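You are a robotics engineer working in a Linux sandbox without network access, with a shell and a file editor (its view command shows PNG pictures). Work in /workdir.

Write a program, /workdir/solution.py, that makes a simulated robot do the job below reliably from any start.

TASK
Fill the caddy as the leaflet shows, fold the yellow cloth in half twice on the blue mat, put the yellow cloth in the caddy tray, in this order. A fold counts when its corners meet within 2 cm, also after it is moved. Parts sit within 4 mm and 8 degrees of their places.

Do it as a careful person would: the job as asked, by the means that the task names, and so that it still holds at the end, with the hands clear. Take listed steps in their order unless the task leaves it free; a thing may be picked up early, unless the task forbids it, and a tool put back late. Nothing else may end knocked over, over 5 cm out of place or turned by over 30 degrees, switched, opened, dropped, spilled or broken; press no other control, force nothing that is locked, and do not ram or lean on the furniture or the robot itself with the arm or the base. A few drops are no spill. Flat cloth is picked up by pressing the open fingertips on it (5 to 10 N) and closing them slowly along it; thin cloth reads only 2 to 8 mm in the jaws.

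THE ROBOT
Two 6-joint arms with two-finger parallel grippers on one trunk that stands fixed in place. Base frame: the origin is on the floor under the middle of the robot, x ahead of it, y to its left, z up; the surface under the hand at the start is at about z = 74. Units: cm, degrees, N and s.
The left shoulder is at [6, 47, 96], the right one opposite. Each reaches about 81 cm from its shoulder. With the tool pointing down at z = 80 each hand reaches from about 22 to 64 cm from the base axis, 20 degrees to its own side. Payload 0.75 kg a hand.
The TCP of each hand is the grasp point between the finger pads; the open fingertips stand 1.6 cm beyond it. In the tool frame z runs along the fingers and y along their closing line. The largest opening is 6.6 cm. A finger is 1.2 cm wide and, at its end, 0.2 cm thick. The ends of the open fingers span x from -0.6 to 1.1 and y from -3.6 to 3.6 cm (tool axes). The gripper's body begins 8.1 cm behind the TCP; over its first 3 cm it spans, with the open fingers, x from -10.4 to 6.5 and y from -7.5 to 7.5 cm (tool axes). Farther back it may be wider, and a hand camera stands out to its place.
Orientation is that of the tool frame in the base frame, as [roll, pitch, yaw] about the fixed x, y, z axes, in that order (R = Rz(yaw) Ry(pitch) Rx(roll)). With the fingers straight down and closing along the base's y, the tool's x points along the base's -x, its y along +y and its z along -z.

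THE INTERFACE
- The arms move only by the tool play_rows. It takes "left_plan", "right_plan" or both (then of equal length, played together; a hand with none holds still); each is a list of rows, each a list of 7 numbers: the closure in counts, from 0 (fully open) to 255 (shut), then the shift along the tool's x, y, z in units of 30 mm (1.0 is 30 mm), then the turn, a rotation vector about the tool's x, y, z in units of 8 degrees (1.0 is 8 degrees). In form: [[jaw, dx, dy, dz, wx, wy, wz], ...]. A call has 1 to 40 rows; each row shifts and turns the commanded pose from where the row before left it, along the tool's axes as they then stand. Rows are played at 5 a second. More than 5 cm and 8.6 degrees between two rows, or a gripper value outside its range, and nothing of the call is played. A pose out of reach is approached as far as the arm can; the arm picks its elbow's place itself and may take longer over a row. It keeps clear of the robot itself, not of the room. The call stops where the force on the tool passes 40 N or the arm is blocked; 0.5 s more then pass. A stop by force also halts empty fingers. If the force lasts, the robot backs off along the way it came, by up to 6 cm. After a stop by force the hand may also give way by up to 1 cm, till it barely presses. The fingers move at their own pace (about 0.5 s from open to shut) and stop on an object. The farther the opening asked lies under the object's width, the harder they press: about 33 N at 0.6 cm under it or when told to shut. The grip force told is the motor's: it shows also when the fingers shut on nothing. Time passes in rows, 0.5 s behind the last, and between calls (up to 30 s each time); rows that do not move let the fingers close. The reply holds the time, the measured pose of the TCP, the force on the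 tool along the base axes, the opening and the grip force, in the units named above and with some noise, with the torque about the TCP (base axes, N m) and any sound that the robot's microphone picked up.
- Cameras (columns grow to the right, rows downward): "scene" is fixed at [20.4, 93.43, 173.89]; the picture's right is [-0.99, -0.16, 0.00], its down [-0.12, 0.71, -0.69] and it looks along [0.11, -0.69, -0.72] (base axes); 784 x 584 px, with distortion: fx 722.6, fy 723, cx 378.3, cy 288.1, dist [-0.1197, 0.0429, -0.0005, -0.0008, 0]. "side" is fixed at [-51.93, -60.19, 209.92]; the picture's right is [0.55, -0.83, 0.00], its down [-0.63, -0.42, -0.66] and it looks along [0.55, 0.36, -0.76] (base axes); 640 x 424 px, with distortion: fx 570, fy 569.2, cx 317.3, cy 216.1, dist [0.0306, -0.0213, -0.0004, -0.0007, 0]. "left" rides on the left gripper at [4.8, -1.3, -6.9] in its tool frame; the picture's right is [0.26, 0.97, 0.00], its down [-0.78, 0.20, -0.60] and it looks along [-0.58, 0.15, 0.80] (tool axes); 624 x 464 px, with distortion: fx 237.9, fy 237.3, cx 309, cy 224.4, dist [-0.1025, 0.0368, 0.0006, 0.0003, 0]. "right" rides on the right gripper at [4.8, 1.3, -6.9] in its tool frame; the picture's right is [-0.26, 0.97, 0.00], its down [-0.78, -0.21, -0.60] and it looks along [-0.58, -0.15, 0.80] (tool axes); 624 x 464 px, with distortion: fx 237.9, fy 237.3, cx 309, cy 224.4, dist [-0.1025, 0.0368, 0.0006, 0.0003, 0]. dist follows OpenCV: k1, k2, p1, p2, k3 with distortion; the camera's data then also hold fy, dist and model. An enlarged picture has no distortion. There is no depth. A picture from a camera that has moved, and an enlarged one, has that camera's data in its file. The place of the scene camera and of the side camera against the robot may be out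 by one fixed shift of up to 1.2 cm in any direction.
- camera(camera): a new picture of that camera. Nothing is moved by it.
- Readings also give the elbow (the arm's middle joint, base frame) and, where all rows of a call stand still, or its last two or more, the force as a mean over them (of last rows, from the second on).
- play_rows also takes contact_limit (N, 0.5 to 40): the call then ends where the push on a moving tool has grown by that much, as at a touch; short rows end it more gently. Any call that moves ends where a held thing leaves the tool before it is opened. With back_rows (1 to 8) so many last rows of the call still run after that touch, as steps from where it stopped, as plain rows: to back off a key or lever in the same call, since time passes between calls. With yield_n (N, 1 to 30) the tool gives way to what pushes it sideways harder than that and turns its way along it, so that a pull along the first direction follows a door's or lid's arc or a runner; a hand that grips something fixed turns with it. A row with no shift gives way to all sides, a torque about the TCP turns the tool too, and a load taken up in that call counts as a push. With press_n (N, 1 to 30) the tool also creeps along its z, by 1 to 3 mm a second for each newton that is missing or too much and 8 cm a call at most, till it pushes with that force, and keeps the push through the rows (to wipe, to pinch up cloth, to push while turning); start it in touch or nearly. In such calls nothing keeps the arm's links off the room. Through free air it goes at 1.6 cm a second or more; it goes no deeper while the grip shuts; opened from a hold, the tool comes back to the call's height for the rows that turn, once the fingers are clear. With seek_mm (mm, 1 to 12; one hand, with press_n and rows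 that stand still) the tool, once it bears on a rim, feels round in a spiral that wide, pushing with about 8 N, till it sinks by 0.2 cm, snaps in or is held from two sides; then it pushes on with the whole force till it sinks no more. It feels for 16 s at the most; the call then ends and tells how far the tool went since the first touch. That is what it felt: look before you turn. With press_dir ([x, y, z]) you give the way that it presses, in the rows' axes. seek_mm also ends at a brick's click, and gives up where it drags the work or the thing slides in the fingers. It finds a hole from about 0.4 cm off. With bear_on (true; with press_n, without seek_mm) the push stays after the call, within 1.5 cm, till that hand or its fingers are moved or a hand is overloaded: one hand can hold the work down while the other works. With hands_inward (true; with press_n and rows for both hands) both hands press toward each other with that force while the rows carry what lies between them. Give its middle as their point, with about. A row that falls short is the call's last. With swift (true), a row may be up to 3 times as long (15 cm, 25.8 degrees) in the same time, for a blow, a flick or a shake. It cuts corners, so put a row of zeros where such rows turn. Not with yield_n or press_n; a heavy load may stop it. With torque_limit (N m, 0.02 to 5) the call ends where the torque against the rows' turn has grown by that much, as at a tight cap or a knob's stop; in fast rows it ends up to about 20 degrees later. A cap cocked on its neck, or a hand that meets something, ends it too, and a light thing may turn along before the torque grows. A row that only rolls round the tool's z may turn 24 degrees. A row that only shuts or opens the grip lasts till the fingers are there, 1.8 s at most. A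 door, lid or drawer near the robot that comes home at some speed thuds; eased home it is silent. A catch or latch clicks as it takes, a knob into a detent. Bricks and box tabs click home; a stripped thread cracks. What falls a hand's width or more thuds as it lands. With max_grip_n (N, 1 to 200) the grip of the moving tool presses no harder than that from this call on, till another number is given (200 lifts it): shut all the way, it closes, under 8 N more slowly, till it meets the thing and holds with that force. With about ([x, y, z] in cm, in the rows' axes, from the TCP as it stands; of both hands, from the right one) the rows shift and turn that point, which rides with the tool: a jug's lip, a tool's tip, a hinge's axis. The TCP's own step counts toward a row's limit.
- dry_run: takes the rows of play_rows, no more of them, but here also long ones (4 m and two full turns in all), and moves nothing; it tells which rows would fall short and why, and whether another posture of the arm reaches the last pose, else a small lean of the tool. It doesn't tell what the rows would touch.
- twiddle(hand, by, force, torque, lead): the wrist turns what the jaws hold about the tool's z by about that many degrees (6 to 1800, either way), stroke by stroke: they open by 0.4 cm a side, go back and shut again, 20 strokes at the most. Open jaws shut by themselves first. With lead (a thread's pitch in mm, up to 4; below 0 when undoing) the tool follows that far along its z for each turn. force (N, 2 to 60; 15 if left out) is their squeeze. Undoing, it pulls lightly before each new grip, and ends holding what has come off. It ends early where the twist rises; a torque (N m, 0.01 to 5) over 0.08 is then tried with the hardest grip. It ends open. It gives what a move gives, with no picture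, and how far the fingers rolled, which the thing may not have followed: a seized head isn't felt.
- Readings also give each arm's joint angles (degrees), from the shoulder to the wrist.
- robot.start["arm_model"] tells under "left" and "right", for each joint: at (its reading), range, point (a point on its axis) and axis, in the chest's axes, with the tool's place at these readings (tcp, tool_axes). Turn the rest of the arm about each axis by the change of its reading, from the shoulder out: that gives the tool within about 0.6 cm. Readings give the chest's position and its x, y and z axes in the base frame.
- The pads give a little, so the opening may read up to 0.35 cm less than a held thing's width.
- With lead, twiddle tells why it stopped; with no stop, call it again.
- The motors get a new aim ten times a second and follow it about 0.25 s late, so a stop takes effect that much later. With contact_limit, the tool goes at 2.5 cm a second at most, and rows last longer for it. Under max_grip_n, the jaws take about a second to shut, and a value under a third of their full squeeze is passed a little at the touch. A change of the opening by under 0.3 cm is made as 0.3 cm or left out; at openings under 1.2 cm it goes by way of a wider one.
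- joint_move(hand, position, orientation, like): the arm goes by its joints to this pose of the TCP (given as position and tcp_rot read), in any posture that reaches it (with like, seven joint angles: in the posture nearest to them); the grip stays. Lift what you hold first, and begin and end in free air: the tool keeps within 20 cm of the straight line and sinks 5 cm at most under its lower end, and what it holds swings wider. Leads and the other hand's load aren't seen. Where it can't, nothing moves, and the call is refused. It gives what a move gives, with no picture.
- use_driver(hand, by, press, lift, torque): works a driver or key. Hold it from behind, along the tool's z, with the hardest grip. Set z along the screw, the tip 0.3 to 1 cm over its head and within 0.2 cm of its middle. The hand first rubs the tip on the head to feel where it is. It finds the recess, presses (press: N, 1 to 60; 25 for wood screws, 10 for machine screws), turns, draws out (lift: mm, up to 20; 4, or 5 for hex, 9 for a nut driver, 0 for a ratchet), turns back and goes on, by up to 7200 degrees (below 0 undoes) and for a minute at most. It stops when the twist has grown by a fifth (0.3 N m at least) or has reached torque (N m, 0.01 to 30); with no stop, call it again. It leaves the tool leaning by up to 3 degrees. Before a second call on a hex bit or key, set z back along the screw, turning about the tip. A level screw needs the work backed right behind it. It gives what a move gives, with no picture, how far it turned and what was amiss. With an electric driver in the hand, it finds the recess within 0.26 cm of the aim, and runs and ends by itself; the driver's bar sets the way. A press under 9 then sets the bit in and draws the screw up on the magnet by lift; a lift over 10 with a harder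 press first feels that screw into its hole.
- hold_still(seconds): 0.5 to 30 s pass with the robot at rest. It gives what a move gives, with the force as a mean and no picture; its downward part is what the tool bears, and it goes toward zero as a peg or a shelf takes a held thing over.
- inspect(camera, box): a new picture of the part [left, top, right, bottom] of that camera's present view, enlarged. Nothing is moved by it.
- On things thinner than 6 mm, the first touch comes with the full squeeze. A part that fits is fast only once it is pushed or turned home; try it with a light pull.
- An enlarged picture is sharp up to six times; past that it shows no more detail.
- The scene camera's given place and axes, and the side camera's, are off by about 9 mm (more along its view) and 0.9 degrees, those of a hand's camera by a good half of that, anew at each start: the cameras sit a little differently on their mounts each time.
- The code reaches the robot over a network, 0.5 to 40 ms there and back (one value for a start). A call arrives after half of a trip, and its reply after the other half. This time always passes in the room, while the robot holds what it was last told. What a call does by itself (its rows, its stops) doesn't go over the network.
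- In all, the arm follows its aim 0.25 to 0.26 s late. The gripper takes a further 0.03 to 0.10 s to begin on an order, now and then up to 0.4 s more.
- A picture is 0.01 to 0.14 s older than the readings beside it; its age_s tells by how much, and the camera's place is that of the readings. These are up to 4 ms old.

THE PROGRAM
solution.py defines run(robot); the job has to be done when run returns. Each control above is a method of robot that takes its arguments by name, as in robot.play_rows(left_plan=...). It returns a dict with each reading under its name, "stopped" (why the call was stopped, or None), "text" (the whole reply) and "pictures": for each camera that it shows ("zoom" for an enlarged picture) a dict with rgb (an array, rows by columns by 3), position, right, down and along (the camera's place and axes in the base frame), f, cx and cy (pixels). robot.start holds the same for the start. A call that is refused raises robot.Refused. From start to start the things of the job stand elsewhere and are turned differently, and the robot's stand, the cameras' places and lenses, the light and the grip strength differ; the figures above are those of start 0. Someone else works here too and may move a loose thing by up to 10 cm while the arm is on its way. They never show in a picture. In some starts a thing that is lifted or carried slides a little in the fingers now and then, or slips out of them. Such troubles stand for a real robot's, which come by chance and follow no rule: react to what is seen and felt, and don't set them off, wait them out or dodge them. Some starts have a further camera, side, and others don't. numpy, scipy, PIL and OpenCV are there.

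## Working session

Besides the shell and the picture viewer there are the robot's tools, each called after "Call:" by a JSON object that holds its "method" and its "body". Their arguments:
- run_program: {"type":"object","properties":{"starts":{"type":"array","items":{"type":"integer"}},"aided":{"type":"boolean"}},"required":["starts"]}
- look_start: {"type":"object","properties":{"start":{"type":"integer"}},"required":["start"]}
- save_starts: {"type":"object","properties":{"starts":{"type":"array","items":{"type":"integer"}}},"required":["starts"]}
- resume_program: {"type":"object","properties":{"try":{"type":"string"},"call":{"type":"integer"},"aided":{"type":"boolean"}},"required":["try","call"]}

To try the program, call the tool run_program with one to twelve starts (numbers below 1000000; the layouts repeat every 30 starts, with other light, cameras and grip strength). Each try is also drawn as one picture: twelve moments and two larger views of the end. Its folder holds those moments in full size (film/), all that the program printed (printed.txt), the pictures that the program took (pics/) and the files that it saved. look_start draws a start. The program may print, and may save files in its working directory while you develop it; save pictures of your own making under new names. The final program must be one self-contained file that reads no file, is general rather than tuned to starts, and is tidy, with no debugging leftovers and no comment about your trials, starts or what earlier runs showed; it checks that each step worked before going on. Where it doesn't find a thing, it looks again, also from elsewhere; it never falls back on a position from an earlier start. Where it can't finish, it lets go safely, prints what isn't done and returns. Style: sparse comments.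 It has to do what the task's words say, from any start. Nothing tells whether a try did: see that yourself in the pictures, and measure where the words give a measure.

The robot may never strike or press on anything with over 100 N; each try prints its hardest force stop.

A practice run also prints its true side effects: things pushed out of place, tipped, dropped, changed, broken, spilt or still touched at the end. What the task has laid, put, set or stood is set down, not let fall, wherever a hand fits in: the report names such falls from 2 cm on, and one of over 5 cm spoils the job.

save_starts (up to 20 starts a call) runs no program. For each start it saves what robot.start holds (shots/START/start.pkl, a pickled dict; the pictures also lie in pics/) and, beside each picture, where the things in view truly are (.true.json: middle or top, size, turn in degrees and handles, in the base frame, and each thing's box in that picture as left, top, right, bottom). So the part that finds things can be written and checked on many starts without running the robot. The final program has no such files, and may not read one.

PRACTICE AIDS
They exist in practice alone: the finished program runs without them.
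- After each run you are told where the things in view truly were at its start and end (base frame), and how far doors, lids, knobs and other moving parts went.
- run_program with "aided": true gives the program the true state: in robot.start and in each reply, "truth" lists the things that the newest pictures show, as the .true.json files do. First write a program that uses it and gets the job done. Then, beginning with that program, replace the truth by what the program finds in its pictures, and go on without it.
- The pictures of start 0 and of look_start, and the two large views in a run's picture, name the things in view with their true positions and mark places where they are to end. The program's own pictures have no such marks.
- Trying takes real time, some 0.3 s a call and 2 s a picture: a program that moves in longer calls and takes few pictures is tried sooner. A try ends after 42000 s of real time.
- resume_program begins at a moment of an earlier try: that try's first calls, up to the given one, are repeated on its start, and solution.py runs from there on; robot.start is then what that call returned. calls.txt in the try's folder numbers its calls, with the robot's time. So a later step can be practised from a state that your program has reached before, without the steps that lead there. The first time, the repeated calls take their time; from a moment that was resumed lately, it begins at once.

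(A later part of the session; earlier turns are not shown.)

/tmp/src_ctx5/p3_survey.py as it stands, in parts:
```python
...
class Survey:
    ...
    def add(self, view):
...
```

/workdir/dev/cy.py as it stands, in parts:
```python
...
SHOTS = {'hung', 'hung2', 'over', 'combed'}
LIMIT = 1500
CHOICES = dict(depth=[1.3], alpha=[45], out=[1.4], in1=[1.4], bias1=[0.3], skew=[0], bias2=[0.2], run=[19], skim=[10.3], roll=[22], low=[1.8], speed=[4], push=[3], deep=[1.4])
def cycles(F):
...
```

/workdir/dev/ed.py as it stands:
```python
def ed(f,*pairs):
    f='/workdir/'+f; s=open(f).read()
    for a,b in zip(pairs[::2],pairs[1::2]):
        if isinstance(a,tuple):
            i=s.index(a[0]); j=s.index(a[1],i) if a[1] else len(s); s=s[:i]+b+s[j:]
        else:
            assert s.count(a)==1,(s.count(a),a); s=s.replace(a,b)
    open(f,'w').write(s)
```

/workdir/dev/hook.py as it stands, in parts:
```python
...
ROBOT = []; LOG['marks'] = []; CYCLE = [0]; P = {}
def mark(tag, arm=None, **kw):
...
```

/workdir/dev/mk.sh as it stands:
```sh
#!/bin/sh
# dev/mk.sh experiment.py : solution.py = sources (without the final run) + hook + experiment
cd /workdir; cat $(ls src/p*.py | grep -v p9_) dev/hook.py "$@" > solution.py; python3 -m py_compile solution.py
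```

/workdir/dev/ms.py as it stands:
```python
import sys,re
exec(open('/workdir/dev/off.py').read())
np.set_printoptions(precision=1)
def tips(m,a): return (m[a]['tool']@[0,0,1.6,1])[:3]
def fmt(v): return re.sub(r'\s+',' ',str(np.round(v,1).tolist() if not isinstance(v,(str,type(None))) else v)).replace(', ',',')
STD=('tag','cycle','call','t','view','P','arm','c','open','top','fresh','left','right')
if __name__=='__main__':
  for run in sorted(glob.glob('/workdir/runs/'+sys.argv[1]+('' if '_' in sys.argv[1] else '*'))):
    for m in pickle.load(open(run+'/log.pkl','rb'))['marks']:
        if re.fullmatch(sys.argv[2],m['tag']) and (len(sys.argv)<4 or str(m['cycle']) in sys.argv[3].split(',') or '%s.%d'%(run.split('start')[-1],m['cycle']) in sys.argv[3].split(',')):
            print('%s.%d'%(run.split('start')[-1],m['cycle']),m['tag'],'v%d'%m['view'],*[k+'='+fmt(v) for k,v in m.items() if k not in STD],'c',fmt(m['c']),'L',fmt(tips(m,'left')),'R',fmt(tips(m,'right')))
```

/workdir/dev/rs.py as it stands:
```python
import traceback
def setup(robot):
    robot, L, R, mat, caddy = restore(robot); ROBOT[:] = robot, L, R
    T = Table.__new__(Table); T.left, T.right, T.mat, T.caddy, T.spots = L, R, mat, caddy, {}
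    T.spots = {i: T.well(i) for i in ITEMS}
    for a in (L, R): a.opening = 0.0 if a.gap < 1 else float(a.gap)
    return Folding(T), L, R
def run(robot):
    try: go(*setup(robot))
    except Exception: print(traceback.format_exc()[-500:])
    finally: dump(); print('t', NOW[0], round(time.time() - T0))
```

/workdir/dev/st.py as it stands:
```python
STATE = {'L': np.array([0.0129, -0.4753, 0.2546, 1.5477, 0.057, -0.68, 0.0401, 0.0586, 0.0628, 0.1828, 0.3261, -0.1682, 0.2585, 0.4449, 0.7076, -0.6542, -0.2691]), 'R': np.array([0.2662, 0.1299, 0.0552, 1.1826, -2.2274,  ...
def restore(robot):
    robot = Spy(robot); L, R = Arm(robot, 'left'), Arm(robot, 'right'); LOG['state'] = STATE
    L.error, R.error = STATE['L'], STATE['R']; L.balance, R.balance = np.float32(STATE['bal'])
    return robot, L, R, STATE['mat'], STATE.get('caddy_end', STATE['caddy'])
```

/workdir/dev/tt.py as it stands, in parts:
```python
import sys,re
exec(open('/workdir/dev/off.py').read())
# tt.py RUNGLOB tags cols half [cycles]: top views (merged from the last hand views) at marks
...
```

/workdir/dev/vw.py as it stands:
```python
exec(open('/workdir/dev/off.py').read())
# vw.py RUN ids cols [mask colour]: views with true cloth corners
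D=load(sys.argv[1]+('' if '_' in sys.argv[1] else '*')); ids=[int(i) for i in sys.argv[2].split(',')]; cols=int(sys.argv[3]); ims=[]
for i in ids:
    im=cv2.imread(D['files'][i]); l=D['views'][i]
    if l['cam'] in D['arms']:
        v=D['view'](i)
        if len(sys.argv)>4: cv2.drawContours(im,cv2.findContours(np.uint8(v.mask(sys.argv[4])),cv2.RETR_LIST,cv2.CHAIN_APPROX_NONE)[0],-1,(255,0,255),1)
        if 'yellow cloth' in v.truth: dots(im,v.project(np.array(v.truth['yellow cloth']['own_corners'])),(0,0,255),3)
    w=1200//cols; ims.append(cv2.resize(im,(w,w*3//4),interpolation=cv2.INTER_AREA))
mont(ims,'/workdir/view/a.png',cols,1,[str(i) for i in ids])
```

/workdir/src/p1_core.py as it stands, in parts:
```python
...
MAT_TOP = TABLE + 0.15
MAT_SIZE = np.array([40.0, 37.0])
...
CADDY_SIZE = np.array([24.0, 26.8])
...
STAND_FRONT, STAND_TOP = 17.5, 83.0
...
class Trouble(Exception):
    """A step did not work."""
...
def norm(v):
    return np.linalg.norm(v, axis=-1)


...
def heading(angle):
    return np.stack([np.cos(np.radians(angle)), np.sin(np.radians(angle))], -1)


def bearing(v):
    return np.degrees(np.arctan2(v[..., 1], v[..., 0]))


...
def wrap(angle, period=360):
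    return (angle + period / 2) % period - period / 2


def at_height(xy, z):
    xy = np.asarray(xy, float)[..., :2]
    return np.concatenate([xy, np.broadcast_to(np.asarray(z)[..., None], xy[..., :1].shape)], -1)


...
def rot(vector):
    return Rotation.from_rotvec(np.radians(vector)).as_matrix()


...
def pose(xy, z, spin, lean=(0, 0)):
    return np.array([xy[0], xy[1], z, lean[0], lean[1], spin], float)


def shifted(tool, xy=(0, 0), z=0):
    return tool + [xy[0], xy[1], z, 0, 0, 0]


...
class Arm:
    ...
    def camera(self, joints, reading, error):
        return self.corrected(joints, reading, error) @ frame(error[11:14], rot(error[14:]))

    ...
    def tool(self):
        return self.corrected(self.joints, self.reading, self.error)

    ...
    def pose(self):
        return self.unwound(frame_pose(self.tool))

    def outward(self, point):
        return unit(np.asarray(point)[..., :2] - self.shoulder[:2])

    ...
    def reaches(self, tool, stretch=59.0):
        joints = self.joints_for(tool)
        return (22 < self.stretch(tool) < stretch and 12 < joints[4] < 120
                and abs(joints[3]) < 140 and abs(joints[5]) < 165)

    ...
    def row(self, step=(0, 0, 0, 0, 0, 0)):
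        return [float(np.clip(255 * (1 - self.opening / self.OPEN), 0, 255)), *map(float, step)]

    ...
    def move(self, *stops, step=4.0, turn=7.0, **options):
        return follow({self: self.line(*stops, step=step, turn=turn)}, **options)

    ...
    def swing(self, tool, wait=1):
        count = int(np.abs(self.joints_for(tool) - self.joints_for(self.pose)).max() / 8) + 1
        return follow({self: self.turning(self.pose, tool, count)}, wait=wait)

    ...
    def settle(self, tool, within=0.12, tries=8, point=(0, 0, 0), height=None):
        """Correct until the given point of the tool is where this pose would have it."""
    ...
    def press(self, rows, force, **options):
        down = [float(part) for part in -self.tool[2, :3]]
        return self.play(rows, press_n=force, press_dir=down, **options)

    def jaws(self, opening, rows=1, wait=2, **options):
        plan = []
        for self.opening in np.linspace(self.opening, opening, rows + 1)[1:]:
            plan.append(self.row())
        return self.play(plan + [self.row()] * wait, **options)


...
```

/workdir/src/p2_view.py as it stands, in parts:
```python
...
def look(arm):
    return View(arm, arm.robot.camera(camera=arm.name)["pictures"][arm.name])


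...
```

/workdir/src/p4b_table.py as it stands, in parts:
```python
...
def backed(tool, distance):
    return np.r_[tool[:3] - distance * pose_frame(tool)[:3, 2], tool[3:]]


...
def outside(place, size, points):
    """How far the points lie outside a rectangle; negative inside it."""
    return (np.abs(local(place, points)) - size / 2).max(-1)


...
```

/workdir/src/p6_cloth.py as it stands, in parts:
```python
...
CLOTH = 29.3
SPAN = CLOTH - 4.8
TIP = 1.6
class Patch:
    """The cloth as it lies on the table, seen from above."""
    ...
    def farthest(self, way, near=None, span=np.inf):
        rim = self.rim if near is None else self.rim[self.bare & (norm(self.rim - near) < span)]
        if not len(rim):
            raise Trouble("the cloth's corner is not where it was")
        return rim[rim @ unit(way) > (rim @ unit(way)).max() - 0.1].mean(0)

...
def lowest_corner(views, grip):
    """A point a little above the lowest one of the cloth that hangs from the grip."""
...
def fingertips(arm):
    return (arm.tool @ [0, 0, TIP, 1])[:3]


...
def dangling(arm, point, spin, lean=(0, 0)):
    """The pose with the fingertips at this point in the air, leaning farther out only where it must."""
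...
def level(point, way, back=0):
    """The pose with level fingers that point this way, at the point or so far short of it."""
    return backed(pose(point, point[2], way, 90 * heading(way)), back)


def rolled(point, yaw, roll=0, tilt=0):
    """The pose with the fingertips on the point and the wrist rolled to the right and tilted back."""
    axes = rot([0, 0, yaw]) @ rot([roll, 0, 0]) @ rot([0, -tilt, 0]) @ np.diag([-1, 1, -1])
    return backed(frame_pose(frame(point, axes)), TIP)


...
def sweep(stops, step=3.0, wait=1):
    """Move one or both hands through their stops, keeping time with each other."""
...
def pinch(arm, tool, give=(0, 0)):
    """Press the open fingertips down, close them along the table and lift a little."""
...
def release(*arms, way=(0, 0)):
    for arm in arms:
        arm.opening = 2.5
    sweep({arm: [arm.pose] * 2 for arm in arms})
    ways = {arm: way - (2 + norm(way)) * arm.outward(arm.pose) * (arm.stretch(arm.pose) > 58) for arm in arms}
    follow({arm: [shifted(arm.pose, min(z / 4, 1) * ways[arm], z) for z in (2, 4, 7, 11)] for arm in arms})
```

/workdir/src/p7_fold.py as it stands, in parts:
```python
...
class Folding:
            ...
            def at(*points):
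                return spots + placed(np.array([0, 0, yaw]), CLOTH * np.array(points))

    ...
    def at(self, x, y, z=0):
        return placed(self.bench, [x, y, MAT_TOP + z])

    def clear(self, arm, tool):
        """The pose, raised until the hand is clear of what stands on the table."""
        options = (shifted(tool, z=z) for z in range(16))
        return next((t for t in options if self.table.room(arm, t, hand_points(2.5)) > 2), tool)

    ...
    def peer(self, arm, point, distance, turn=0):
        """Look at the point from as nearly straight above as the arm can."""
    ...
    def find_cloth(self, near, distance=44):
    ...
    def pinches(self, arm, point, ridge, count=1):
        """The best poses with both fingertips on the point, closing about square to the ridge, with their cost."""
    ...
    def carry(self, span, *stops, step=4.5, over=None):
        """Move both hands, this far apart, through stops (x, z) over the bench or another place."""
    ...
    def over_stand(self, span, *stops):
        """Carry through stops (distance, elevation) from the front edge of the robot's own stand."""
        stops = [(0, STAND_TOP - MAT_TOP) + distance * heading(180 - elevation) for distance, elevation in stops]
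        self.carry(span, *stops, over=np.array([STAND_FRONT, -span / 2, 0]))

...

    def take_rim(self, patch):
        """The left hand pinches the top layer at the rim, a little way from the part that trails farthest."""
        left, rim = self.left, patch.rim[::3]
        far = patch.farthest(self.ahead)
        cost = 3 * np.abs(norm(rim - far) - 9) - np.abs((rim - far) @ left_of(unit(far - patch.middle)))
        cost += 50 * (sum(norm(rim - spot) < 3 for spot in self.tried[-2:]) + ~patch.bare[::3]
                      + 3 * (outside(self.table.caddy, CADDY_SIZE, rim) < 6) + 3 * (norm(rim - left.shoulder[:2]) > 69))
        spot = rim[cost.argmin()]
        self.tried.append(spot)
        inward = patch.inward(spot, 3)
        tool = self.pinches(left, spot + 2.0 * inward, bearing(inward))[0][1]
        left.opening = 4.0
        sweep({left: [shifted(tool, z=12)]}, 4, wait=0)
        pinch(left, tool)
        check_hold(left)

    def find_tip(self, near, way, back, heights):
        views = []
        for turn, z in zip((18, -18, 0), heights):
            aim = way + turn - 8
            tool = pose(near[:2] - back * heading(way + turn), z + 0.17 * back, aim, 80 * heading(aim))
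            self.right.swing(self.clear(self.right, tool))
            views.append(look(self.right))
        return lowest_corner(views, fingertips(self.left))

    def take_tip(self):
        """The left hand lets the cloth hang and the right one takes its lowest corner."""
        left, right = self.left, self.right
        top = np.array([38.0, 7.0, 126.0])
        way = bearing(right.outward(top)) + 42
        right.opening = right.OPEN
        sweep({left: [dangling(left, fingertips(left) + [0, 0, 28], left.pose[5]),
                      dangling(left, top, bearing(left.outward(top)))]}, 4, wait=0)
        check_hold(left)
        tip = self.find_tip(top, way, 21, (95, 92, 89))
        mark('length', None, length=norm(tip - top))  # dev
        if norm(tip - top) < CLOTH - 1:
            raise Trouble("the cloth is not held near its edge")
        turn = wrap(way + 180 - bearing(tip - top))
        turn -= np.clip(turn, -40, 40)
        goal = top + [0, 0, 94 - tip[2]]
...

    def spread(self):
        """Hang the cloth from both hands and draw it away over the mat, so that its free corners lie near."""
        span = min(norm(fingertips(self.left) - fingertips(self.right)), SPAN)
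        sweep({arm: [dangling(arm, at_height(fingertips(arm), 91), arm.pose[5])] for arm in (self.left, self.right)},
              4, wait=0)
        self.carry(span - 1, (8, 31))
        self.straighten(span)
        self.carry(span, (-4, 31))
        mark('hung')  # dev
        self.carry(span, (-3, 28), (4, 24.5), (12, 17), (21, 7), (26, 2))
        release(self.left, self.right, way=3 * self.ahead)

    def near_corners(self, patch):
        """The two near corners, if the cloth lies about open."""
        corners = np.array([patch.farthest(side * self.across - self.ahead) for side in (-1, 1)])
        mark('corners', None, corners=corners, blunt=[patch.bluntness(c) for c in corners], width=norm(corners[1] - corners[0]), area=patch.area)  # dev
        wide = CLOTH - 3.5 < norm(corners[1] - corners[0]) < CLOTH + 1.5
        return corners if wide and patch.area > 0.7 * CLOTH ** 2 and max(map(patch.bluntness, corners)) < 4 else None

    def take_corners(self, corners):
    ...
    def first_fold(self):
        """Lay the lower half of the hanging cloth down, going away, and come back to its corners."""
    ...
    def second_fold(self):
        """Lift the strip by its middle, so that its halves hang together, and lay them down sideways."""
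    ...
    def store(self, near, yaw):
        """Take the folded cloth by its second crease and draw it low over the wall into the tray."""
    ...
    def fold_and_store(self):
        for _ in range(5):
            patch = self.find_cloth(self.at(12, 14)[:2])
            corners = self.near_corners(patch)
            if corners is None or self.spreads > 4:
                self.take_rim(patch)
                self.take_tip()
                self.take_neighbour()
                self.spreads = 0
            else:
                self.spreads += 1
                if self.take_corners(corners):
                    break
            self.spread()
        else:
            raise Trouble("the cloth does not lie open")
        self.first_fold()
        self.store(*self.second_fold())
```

Call:
{"method": "resume_program", "body": {"try": "039_start0", "call": 277, "aided": true}}

```text
start 0: the program ran to its end; ended at 608 s after 87 calls; force stops 0; side effects: none; picture: runs/041_start0/film.png
truly, at the start (base frame, cm): air duster middle [32.5, -5.3, 79.9], turned -26.0 degrees; putty pot middle [27.5, -19.3, 76.8], turned 145.0 degrees; screen spray middle [33.4, -12.1, 79.3], turned 169.0 degrees; swab tube middle [28.5, -10.8, 78.0], turned -97.0 degrees; keyboard brush middle [26.7, -27.7, 77.8], turned -112.0 degrees; yellow cloth middle [53.8, 16.8, 76.0], its own corners [[41.8, 19.5, 75.6], [45.9, 15.8, 74.3], [55.4, 5.0, 74.3], [58.7, 21.7, 77.6]], 29% lying open; blue mat top [50.5, 17.5, 74.2], turned -100.0 degrees; caddy tray top [46.5, -17.3, 74.4], turned -100.0 degrees; caddy middle [49.5, -17.8, 75.5], turned -100.0 degrees
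truly, at the end (base frame, cm): air duster middle [60.3, -11.9, 80.3], turned -81.0 degrees; putty pot middle [59.4, -17.2, 77.2], turned 153.0 degrees; screen spray middle [58.6, -22.1, 79.7], turned -127.0 degrees; swab tube middle [57.8, -26.3, 78.4], turned -74.0 degrees; keyboard brush middle [57.2, -30.1, 78.2], turned -94.0 degrees; yellow cloth middle [44.7, 10.7, 75.1], its own corners [[31.7, 7.8, 75.3], [51.0, 13.1, 76.2], [43.1, 28.5, 74.3], [47.5, 5.8, 74.3]], 44% lying open; blue mat top [50.5, 17.5, 74.2], turned -100.0 degrees; caddy tray top [45.6, -18.2, 74.4], turned -100.0 degrees; caddy middle [48.5, -18.7, 75.5], turned -100.0 degrees; fan carton middle [50.7, 51.4, 75.2], turned -93.0 degrees; white spares box right front ear middle [47.6, 60.8, 74.1], turned to -0.0 degrees (shut 90.0, open 0.0); white spares box right side middle [57.3, 59.1, 74.1], turned to 0.0 degrees (shut 90.0, open 0.0); white spares box inner wall middle [45.0, 73.7, 74.1], turned to 0.0 degrees (shut 90.0, open 0.0); white spares box wall top middle [47.5, 73.3, 74.1], turned to -0.0 degrees (shut 90.0, open 0.0)
truly, parts that move: white spares box right front ear turns from 90 (shut) to 0 (open) degrees: -0 at the start, -0 to -0 on the way, -0 at the end; white spares box right side turns from 90 (shut) to 0 (open) degrees: 0 at the start, 0 to 0 on the way, 0 at the end; white spares box inner wall turns from 90 (shut) to 0 (open) degrees: 0 at the start, 0 to 0 on the way, 0 at the end; white spares box wall top turns from 90 (shut) to 0 (open) degrees: -0 at the start, -0 to -0 on the way, -0 at the end; white spares box right back ear turns from 90 (shut) to 0 (open) degrees: 0 at the start, 0 to 0 on the way, 0 at the end; white spares box right lid wing turns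 from 90 (shut) to 0 (open) degrees: 0 at the start, 0 to 0 on the way, 0 at the end
trail t 607.6 741
```

```bash
cd /workdir; python3 dev/ms.py 041 '.*' | sed 's/ L \[.*//' | cut -c1-260
```

```text
0.1 corners v2 corners=[[36.9,4.1],[38.5,32.9]] blunt=[3.2,0.0] width=28.9 area=810.9 c [[38.4,32.7,74.3],[37.3,6.2,74.3],[61.1,-2.2,74.6],[66.1,25.6,74.3]]
0.1 near v3 blunt=3.8 c [[38.4,32.7,74.3],[37.3,6.2,74.3],[61.1,-2.2,74.6],[66.1,25.6,74.3]]
0.1 near v4 blunt=0.2 c [[38.4,32.7,74.3],[37.3,6.2,74.3],[61.1,-2.2,74.6],[66.1,25.6,74.3]]
0.1 hover v5 corner=[36.9,4.4] moved=[0.0,0.3] c [[38.4,32.7,74.3],[37.3,6.2,74.3],[61.1,-2.2,74.6],[66.1,25.6,74.3]]
0.1 pressed v6 tool=[37.8,5.2,75.7,8.6,8.4,44.2] c [[38.4,32.7,74.3],[37.3,6.2,74.3],[61.1,-2.2,74.6],[66.1,25.6,74.3]]
0.1 pinched v7 c [[36.9,31.4,74.3],[37.3,5.6,76.1],[57.9,-3.4,74.4],[65.8,25.3,74.4]]
0.1 hover v8 corner=[38.5,33.1] moved=[-1.4,-1.4] c [[36.9,31.4,74.3],[37.3,5.6,76.1],[57.9,-3.4,74.4],[65.8,25.3,74.4]]
0.1 pressed v9 tool=[37.7,30.6,75.8,0.0,0.0,-58.7] c [[36.9,31.4,74.3],[37.3,5.6,76.1],[57.9,-3.4,74.4],[65.8,25.3,74.4]]
0.1 pinched v10 c [[37.0,29.9,77.1],[37.3,5.6,76.1],[57.9,-3.3,74.4],[65.4,25.5,74.3]]
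0.1 hung v11 c [[32.9,30.2,106.0],[27.8,6.4,105.0],[23.2,5.0,84.2],[34.9,27.2,78.8]]
0.1 corners v14 corners=[[39.9,0.4],[38.9,25.3]] blunt=[0.0,0.0] width=24.8 area=577.3 c [[63.0,24.2,76.2],[56.6,0.2,74.3],[39.1,3.9,75.6],[38.5,24.7,75.3]]
0.1 pressed v15 tool=[51.7,3.5,75.7,1.7,-19.9,274.9] c [[63.0,24.2,76.2],[56.5,0.2,74.3],[39.1,3.9,75.5],[38.5,24.7,75.3]]
0.1 pinched v16 c [[64.5,22.7,76.8],[52.5,-0.6,74.3],[40.3,3.6,74.6],[38.7,23.3,75.3]]
0.1 length v19 length=29.5 c [[40.7,3.7,98.2],[39.5,9.5,114.2],[36.2,10.4,116.5],[37.5,2.8,99.2]]
0.1 tip v22 tip=[40.8,3.4,93.9] c [[41.1,2.6,92.5],[39.7,8.6,108.5],[36.7,10.5,111.6],[37.8,1.7,93.6]]
0.1 caught v23 c [[40.5,2.8,92.5],[39.6,8.8,108.5],[36.6,10.5,111.6],[38.1,1.9,93.6]]
0.1 combed v24 c [[-10.5,-14.5,90.3],[-0.3,5.3,83.7],[-6.6,23.2,83.8],[12.2,0.3,84.5]]
0.1 trail v26 span=27.8 corner=[52.9,12.7] blunt=1.2 far=20.3 c [[32.8,5.6,79.6],[48.8,22.3,74.8],[45.2,40.9,74.1],[47.4,13.4,74.3]]
0.1 fail v26 why=no corner trails behind c [[32.8,5.6,79.6],[48.8,22.3,74.8],[45.2,40.9,74.1],[47.4,13.4,74.3]]
```

```bash
cd /workdir; python3 dev/vw.py 041 2,3,6,7,11,13,14,15,26 3
```

```text
(no output)
```

View /workdir/view/a.png

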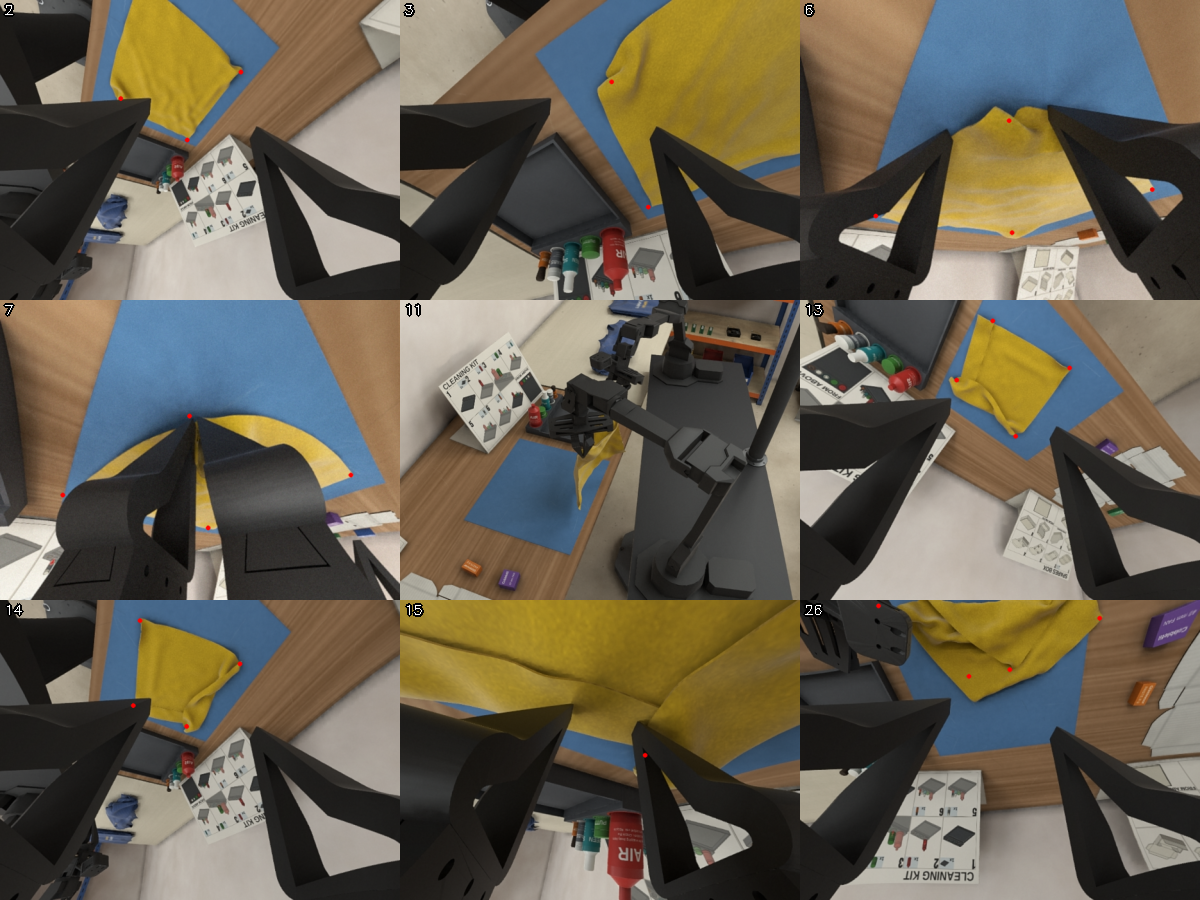

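```bash
cd /workdir; grep "MARK corners" runs/041_start0/log.txt | cut -c1-40; cat > dev/y2.py <<'E'
def slide(arm, tool, *stops, force=3):
    arm.opening = arm.OPEN
    sweep({arm: [shifted(tool, z=8), shifted(tool, z=1)]}, 4)
    arm.press([arm.row()] * 5, force)
    z = arm.pose[2] - tool[2]
    arm.move(*[shifted(s, z=z) for s in stops], step=1.5, turn=7, press_n=force)
    sweep({arm: [shifted(arm.pose, z=8)]})
def go(F, L, R):
    p = F.find_cloth(F.at(12, 14)[:2]); mark('a')
    b = bearing(L.outward(p.middle))
    slide(L, *[rolled(at_height(p.middle, MAT_TOP), b + a) for a in (-50, 50)])
    p = F.find_cloth(F.at(12, 14)[:2]); mark('a')
    slide(L, *[rolled(at_height(p.middle + 10 * heading(135 + a), MAT_TOP), b + a) for a in range(-50, 51, 20)])
    p = F.find_cloth(F.at(12, 14)[:2]); mark('a')
E
dev/mk.sh dev/st.py dev/rs.py dev/cy.py dev/y2.py
```

```text
[6 475 462] MARK corners 6.60 2.48 {'cor
[45 536 571] MARK corners 6.57 2.54 {'co
```

Call:
{"method": "resume_program", "body": {"try": "039_start0", "call": 277, "aided": true}}

```text
start 0: the program ran to its end; ended at 515 s after 28 calls; force stops 0; side effects: none; picture: runs/042_start0/film.png
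truly, at the start (base frame, cm): air duster middle [32.5, -5.3, 79.9], turned -26.0 degrees; putty pot middle [27.5, -19.3, 76.8], turned 145.0 degrees; screen spray middle [33.4, -12.1, 79.3], turned 169.0 degrees; swab tube middle [28.5, -10.8, 78.0], turned -97.0 degrees; keyboard brush middle [26.7, -27.7, 77.8], turned -112.0 degrees; yellow cloth middle [53.8, 16.8, 76.0], its own corners [[41.8, 19.5, 75.6], [45.9, 15.8, 74.3], [55.4, 5.0, 74.3], [58.7, 21.7, 77.6]], 29% lying open; blue mat top [50.5, 17.5, 74.2], turned -100.0 degrees; caddy tray top [46.5, -17.3, 74.4], turned -100.0 degrees; caddy middle [49.5, -17.8, 75.5], turned -100.0 degrees
truly, at the end (base frame, cm): air duster middle [60.3, -11.9, 80.3], turned -81.0 degrees; putty pot middle [59.4, -17.2, 77.2], turned 153.0 degrees; screen spray middle [58.6, -22.1, 79.7], turned -127.0 degrees; keyboard brush middle [57.2, -30.1, 78.2], turned -94.0 degrees; yellow cloth middle [45.8, 10.5, 74.8], its own corners [[31.1, 4.1, 74.3], [52.9, -3.2, 74.3], [58.9, 24.7, 74.6], [31.2, 15.6, 74.3]], 65% lying open; blue mat top [50.5, 17.5, 74.2], turned -100.0 degrees; caddy tray top [45.6, -18.2, 74.4], turned -100.0 degrees; caddy middle [48.5, -18.7, 75.5], turned -100.0 degrees
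truly, parts that move: white spares box right side turns from 90 (shut) to 0 (open) degrees: 0 at the start, 0 to 0 on the way, 0 at the end; white spares box right front ear turns from 90 (shut) to 0 (open) degrees: -0 at the start, -0 to -0 on the way, -0 at the end; white spares box right back ear turns from 90 (shut) to 0 (open) degrees: 0 at the start, 0 to 0 on the way, 0 at the end; white spares box right lid wing turns from 90 (shut) to 0 (open) degrees: 0 at the start, 0 to 0 on the way, 0 at the end
t 515.1 57
```

```bash
cd /workdir; python3 dev/ms.py 042 '.*' | sed 's/ L \[.*//' | cut -c1-260; python3 dev/tt.py 042 a 3 24
```

```text
0.0 a v2 c [[38.4,32.7,74.3],[37.3,6.2,74.3],[61.1,-2.2,74.6],[66.1,25.6,74.3]]
0.0 a v5 c [[30.8,11.8,74.3],[42.0,0.0,74.3],[68.6,10.0,74.6],[51.0,33.1,74.4]]
0.0 a v9 c [[31.1,4.1,74.3],[52.9,-3.2,74.3],[58.9,24.7,74.6],[31.2,15.6,74.3]]
3
```

View /workdir/view/a.png

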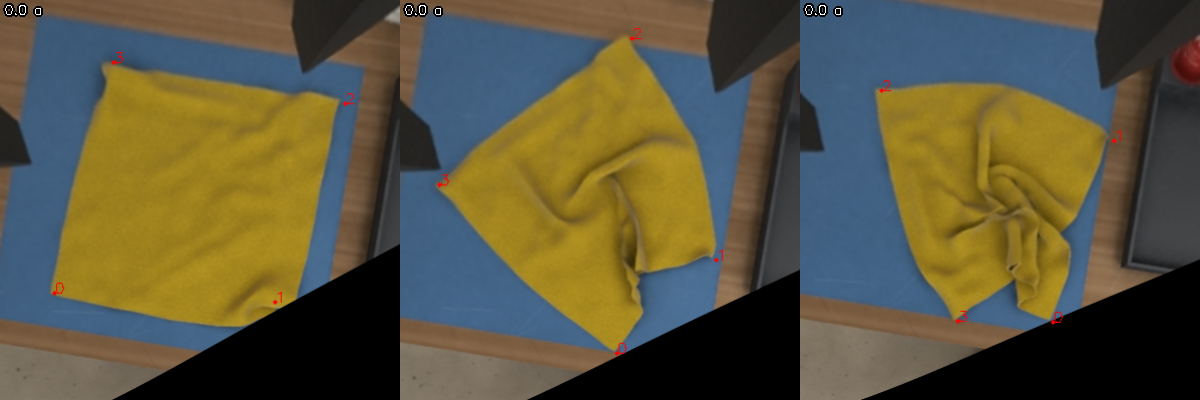

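```bash
cd /workdir; grep "MARK pinched" runs/041_start0/log.txt | cut -c1-40; cat > dev/y2.py <<'E'
def go(F, L, R):
    def s(): 
        for c in ('scene', 'side'): ROBOT[0].camera(camera=c); mark(c)
    span = min(norm(fingertips(L) - fingertips(R)), SPAN)
    sweep({arm: [dangling(arm, at_height(fingertips(arm), 91), arm.pose[5])] for arm in (L, R)}, 4, wait=0)
    F.carry(span - 1, (8, 31)); s(); hang = 20.5
    F.over_stand(span, (hang + 4, 112)); s()
    F.over_stand(span, *[(hang, e) for e in (90, 65, 40, 15)]); s()
    F.over_stand(span, *[(hang, e) for e in (40, 65, 90)]); s()
    F.over_stand(span, (hang + 5, 104)); F.carry(span, (-4, 31)); s()
    F.carry(span, (-3, 28), (4, 24.5), (12, 17)); s()
E
dev/mk.sh dev/st.py dev/rs.py dev/cy.py dev/y2.py
```

```text
[21 496 497] MARK pinched 6.60 0.25 {}
[29 506 524] MARK pinched 0.12 0.25 {}
[53 546 593] MARK pinched 0.19 2.54 {}
```

Call:
{"method": "resume_program", "body": {"try": "041_start0", "call": 306, "aided": true}}

```text
start 0: the program ran to its end; ended at 521 s after 20 calls; force stops 0; side effects: screen cloth is still touched; picture: runs/043_start0/film.png
truly, at the start (base frame, cm): air duster middle [32.5, -5.3, 79.9], turned -26.0 degrees; putty pot middle [27.5, -19.3, 76.8], turned 145.0 degrees; screen spray middle [33.4, -12.1, 79.3], turned 169.0 degrees; swab tube middle [28.5, -10.8, 78.0], turned -97.0 degrees; keyboard brush middle [26.7, -27.7, 77.8], turned -112.0 degrees; yellow cloth middle [53.8, 16.8, 76.0], its own corners [[41.8, 19.5, 75.6], [45.9, 15.8, 74.3], [55.4, 5.0, 74.3], [58.7, 21.7, 77.6]], 29% lying open; blue mat top [50.5, 17.5, 74.2], turned -100.0 degrees; caddy tray top [46.5, -17.3, 74.4], turned -100.0 degrees; caddy middle [49.5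, -17.8, 75.5], turned -100.0 degrees
truly, at the end (base frame, cm): air duster middle [60.3, -11.9, 80.3], turned -81.0 degrees; putty pot middle [59.4, -17.2, 77.2], turned 153.0 degrees; screen spray middle [58.6, -22.1, 79.7], turned -127.0 degrees; swab tube middle [57.8, -26.3, 78.4], turned -74.0 degrees; keyboard brush middle [57.2, -30.1, 78.2], turned -94.0 degrees; yellow cloth middle [46.0, 12.5, 81.4], its own corners [[48.4, 26.7, 91.5], [43.4, 2.8, 91.2], [37.6, -1.0, 76.0], [38.0, 24.3, 75.3]], 33% lying open; blue mat top [50.5, 17.5, 74.2], turned -100.0 degrees; caddy tray top [45.6, -18.2, 74.4], turned -100.0 degrees; caddy middle [48.5, -18.7, 75.5], turned -100.0 degrees; fan carton middle [50.7, 51.4, 75.2], turned -93.0 degrees; paste carton middle [62.6, 49.9, 75.1], turned -16.0 degrees; white spares box right side middle [57.3, 59.1, 74.1], turned to 0.0 degrees (shut 90.0, open 0.0); white spares box right front ear middle [47.6, 60.8, 74.1], turned to -0.0 degrees (shut 90.0, open 0.0); leaflet middle [77.9, -18.1, 87.3], turned -106.0 degrees; white spares box right back ear middle [66.6, 57.6, 74.1], turned to 0.0 degrees (shut 90.0, open 0.0)
truly, parts that move: white spares box right front ear turns from 90 (shut) to 0 (open) degrees: -0 at the start, -0 to -0 on the way, -0 at the end; white spares box right side turns from 90 (shut) to 0 (open) degrees: 0 at the start, 0 to 0 on the way, 0 at the end; white spares box right back ear turns from 90 (shut) to 0 (open) degrees: 0 at the start, 0 to 0 on the way, 0 at the end; white spares box wall top turns from 90 (shut) to 0 (open) degrees: -0 at the start, -0 to -0 on the way, -0 at the end; white spares box inner wall turns from 90 (shut) to 0 (open) degrees: 0 at the start, 0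 to 0 on the way, 0 at the end; white spares box front wall turns from 90 (shut) to 0 (open) degrees: -0 at the start, -0 to -0 on the way, -0 at the end
t 521.0 100
```

```bash
cd /workdir; python3 dev/ms.py 043 'side' | cut -c1-260; python3 dev/tg.py 043 'scene|side' 4
```

```text
0.0 side v1 c [[44.5,26.5,105.7],[39.6,3.6,105.4],[36.5,1.4,84.6],[51.3,21.6,79.0]] L [44.8,26.0,105.2] R [40.3,4.6,105.4]
0.0 side v3 c [[26.0,12.2,106.0],[26.0,-12.5,106.3],[20.1,-16.4,85.6],[24.6,8.6,79.0]] L [26.7,11.7,105.5] R [26.8,-11.6,106.0]
0.0 side v5 c [[-2.8,12.1,88.8],[-3.0,-12.2,88.1],[17.7,-19.2,83.4],[17.4,9.3,76.2]] L [-2.1,11.4,88.4] R [-2.3,-11.6,87.8]
0.0 side v7 c [[16.7,12.2,103.4],[16.9,-12.3,103.8],[17.7,-18.0,83.0],[19.0,9.1,76.2]] L [17.4,11.7,102.9] R [17.6,-11.5,103.5]
0.0 side v9 c [[32.8,30.2,105.4],[27.7,6.5,105.1],[22.6,5.5,84.4],[35.0,26.5,78.2]] L [33.2,29.7,104.9] R [28.4,7.4,105.1]
0.0 side v11 c [[48.4,26.7,91.5],[43.4,2.8,91.2],[37.6,-1.0,76.0],[38.0,24.3,75.3]] L [48.8,26.3,91.0] R [44.2,3.8,91.2]
12
```

View /workdir/view/a.png

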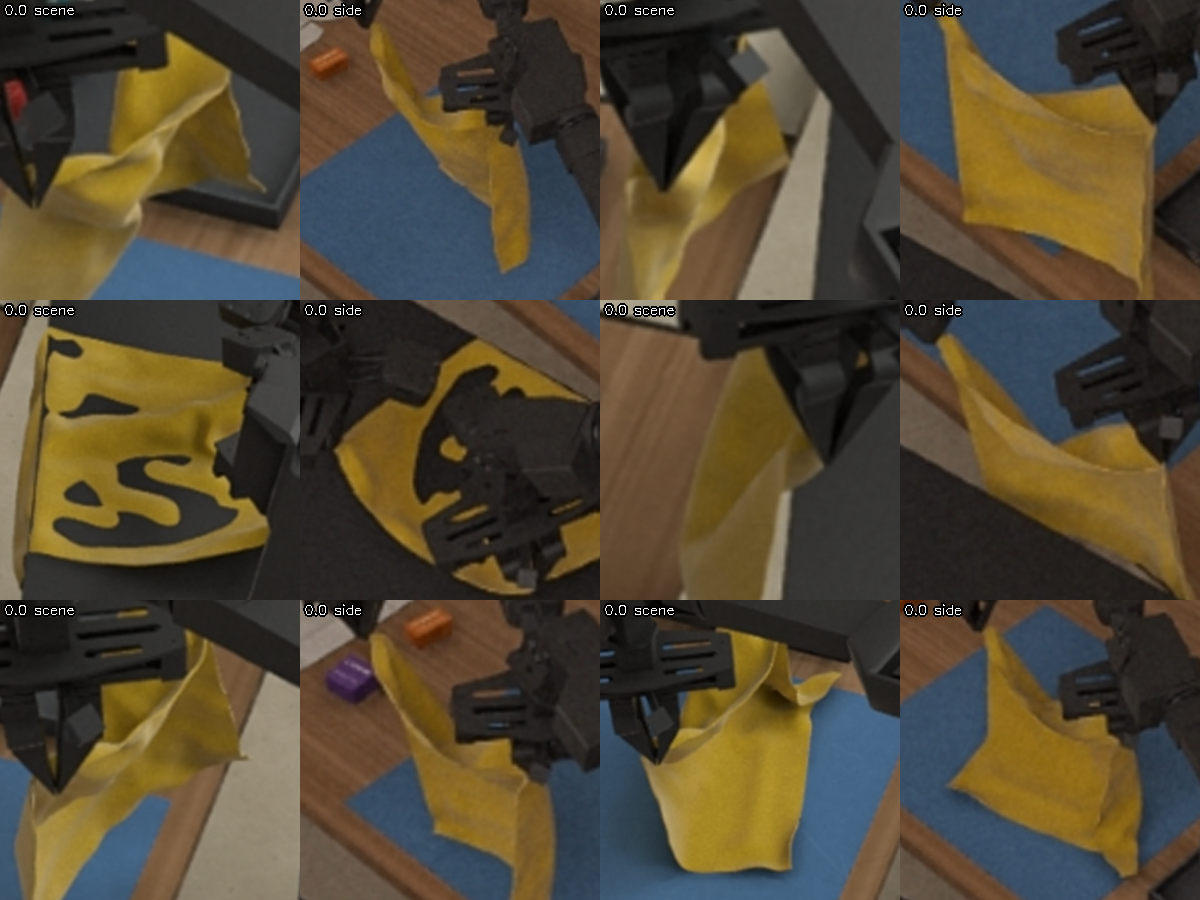

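```bash
cd /workdir
cp src/p7_fold.py dev/p7_old.txt
cat > /tmp/e.py <<'E'
import sys; sys.path.insert(0,'/workdir/dev')
from ed import ed
ed('src/p7_fold.py',
("    def take_rim(self, patch):", "    def spread(self):"), '''    def take_rim(self, patch):
        """The left hand pinches the cloth where it sticks out farthest."""
        left, rim = self.left, patch.rim[::3]
        cost = (sum(norm(rim - spot) < 4 for spot in self.tried[-2:]) + ~patch.bare[::3] - norm(rim - patch.middle) / 50
                + 3 * (outside(self.table.caddy, CADDY_SIZE, rim) < 6) + 3 * (norm(rim - left.shoulder[:2]) > 66)
                + 3 * (rim[:, 0] < STAND_FRONT + 10) + 2 * (outside(self.table.mat, MAT_SIZE, rim) > 3))
        spot = rim[cost.argmin()]
        self.tried.append(spot)
        inward = patch.inward(spot)
        tool = self.pinches(left, spot + 3.5 * inward, bearing(inward))[0][1]
        left.opening = 4.0
        sweep({left: [shifted(tool, z=12)]}, 4, wait=0)
        pinch(left, tool)

    def find_tip(self, holder, taker, near, way, back, heights):
        views = []
        for turn, z in zip((18, -18, 0), heights):
            around = way - turn * taker.side
            aim = around + 8 * taker.side
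            tool = pose(near[:2] - back * heading(around), z + 0.17 * back, aim, 80 * heading(aim))
            taker.swing(self.clear(taker, tool))
            views.append(look(taker))
        return lowest_corner(views, fingertips(holder))

    def take_tip(self, holder, taker):
        """One hand lets the cloth hang and the other takes its lowest corner. Gives the length between them."""
        def aloft(arm, y):
            point = np.array([38.0, y * arm.side, 126.0])
            return dangling(arm, point, bearing(arm.outward(point)))

        if taker.opening == 0:
            sweep({holder: [aloft(holder, 7)], taker: [aloft(taker, 7)]}, 4, wait=0)
            taker.jaws(taker.OPEN)
            sweep({taker: [aloft(taker, 24)]}, 4, wait=0)
        else:
            sweep({holder: [dangling(holder, fingertips(holder) + [0, 0, 28], holder.pose[5]), aloft(holder, 7)]},
                  4, wait=0)
        top = backed(aloft(holder, 7), -TIP)[:3]
        way = bearing(taker.outward(top)) - 42 * taker.side
        taker.opening = taker.OPEN
        tip = self.find_tip(holder, taker, top, way, 21, (95, 92, 89))
        mark('length', None, length=norm(tip - top))  # dev
        turn = wrap(way + 180 - bearing(tip - top))
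        turn -= np.clip(turn, -40, 40)
        goal = top + [0, 0, 94 - tip[2]]
        if goal[2] < 110:
            raise Trouble("the cloth hangs in a bundle")
        sweep({holder: [dangling(holder, goal, holder.pose[5] + turn)]}, wait=2)
        grasp = self.find_tip(holder, taker, goal + rot([0, 0, turn]) @ (tip - top), way, 13, (94.5, 93, 91))
        mark('tip', None, tip=grasp)  # dev
        if not 88 < grasp[2] < goal[2] - 15 or not taker.reaches(level(grasp, way), 60):
            raise Trouble("the hanging corner is out of reach")
        sweep({taker: [level(grasp, way, 7), level(grasp, way)]}, 2)
        taker.settle(level(grasp, way), 0.4, 2, height=0.3)
        taker.jaws(0, rows=4)
        mark('caught', taker)  # dev
        return norm(fingertips(holder) - grasp)

    def take_diagonal(self):
        """Pass the cloth from hand to hand until they hold opposite corners."""
        holder, taker = self.left, self.right
        for count in range(5):
            length = self.take_tip(holder, taker)
            if count and length > 1.12 * CLOTH:
                return length
            holder, taker = taker, holder
        raise Trouble("the cloth does not hang open")

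    def lay_triangle(self, span):
        """Draw the two free corners open over an edge, and lay them down one on the other."""
        self.over_stand(span - 6, (30, 120))
        self.over_stand(span, (19, 115), (17, 60), (28, 12))
        mark('combed')  # dev
        self.over_stand(span, (33, 60), (31, 100))
        self.carry(span, (27, 26), (20, 20), (4, 5), (1, 3))
        release(self.left)

    def open_triangle(self):
        """The left hand takes only the upper of the two corners and turns it up like a page."""
        left, anchor = self.left, fingertips(self.right)
        patch = Patch([self.peer(left, self.at(15, 19), 36)], self.at(14, 14))
        apex = patch.rim[patch.rim @ self.ahead > (patch.rim @ self.ahead).max() - 4]
        spot = apex.mean(0) - P['apex'] * self.ahead
        mark('trail', left, spot=spot, wide=np.ptp(apex @ self.across), far=norm(spot - anchor[:2]))  # dev
        if np.ptp(apex @ self.across) > 16 or norm(spot - anchor[:2]) < CLOTH - 11:
            raise Trouble("no corner trails behind")
        tool = self.pinches(left, spot, self.yaw + P['ridge'])[0][1]
        left.opening = P['small']
        sweep({left: [shifted(tool, z=12)]}, 4, wait=0)
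        pinch(left, tool)
        depth = (spot - anchor[:2]) @ self.ahead
        sweep({left: [dangling(left, at_height(spot + (x - depth) * self.ahead, MAT_TOP + z), tool[5])
                      for x, z in (depth - 1) * heading(np.array([30, 60, 90]))]})
        mark('paged', left)  # dev

''',
("                self.take_tip()\n", "                self.spreads = 0"), '''                self.lay_triangle(self.take_diagonal() - 1)
                self.open_triangle()
''')
ed('dev/cy.py', "CHOICES = dict(", "CHOICES = dict(apex=[2], ridge=[0], small=[2.8], ")
E
python3 /tmp/e.py; cat > dev/y2.py <<'E'
def go(F, L, R):
    P.update({k: v[0] for k, v in CHOICES.items()}); SHOTS.add('paged')
    F.open_triangle(); F.spread(); c = F.near_corners(F.find_cloth(F.at(12, 14)[:2]))
    if c is not None and F.take_corners(c): F.first_fold(); F.store(*F.second_fold())
E
dev/mk.sh dev/st.py dev/rs.py dev/cy.py dev/y2.py
```

```text
(no output)
```

Call:
{"method": "resume_program", "body": {"try": "040_start0", "call": 162, "aided": true}}

```text
start 0: the program ran to its end; ended at 419 s after 85 calls; force stops 0; side effects: none; picture: runs/044_start0/film.png
truly, at the start (base frame, cm): air duster middle [32.5, -5.3, 79.9], turned -26.0 degrees; putty pot middle [27.5, -19.3, 76.8], turned 145.0 degrees; screen spray middle [33.4, -12.1, 79.3], turned 169.0 degrees; swab tube middle [28.5, -10.8, 78.0], turned -97.0 degrees; keyboard brush middle [26.7, -27.7, 77.8], turned -112.0 degrees; yellow cloth middle [53.8, 16.8, 76.0], its own corners [[41.8, 19.5, 75.6], [45.9, 15.8, 74.3], [55.4, 5.0, 74.3], [58.7, 21.7, 77.6]], 29% lying open; blue mat top [50.5, 17.5, 74.2], turned -100.0 degrees; caddy tray top [46.5, -17.3, 74.4], turned -100.0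 degrees; caddy middle [49.5, -17.8, 75.5], turned -100.0 degrees
truly, at the end (base frame, cm): air duster middle [60.3, -11.9, 80.3], turned -81.0 degrees; putty pot middle [59.3, -17.2, 77.2], turned 153.0 degrees; screen spray middle [58.5, -22.1, 79.7], turned -127.0 degrees; swab tube middle [28.5, -10.8, 78.1], turned -97.0 degrees; keyboard brush middle [26.7, -27.7, 77.8], turned -112.0 degrees; yellow cloth middle [49.7, 14.8, 74.4], its own corners [[38.3, 32.3, 74.5], [33.8, 3.7, 76.3], [61.2, -2.5, 75.3], [67.0, 25.9, 74.7]], 99% lying open; blue mat top [50.5, 17.5, 74.2], turned -100.0 degrees; caddy tray top [45.5, -18.1, 74.4], turned -100.0 degrees; caddy middle [48.5, -18.6, 75.5], turned -100.0 degrees; leaflet middle [77.9, -18.1, 87.3], turned -106.0 degrees; paste carton middle [62.6, 49.9, 75.1], turned -16.0 degrees; fan carton middle [50.7, 51.4, 75.2], turned -93.0 degrees; white spares box right back ear middle [66.6, 57.6, 74.1], turned to 0.0 degrees (shut 90.0, open 0.0); white spares box right lid wing middle [76.1, 56.9, 74.1], turned to 0.0 degrees (shut 90.0, open 0.0); white spares box right side middle [57.3, 59.1, 74.1], turned to 0.0 degrees (shut 90.0, open 0.0); white spares box right front ear middle [47.6, 60.8, 74.1], turned to -0.0 degrees (shut 90.0, open 0.0)
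truly, parts that move: white spares box right front ear turns from 90 (shut) to 0 (open) degrees: -0 at the start, -0 to -0 on the way, -0 at the end; white spares box right side turns from 90 (shut) to 0 (open) degrees: 0 at the start, 0 to 0 on the way, 0 at the end; white spares box inner wall turns from 90 (shut) to 0 (open) degrees: 0 at the start, 0 to 0 on the way, 0 at the end; white spares box wall top turns from 90 (shut) to 0 (open) degrees: -0 at the start, -0 to -0 on the way, -0 at the end; white spares box right back ear turns from 90 (shut) to 0 (open) degrees: 0 at the start, 0 to 0 on the way, 0 at the end; white spares box right lid wing turns from 90 (shut) to 0 (open) degrees: 0 at the start, 0 to 0 on the way, 0 at the end; white spares box front wall turns from 90 (shut) to 0 (open) degrees: -0 at the start, -0 to -0 on the way, -0 at the end
Traceback (most recent call last):
  File "solution.py", line 1586, in run
    try: go(*setup(robot))
         ~~^^^^^^^^^^^^^^^
  File "solution.py", line 1614, in go
    if c is not None and F.take_corners(c): F.first_fold(); F.store(*F.second_fold())
                                            ~~~~~~~~~~~~^^
  File "solution.py", line 1406, in first_fold
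    raise Trouble("the lower half of the cloth does not lie flat")
<run_path>.Trouble: the lower half of the cloth does not lie flat

t 418.9 508
```

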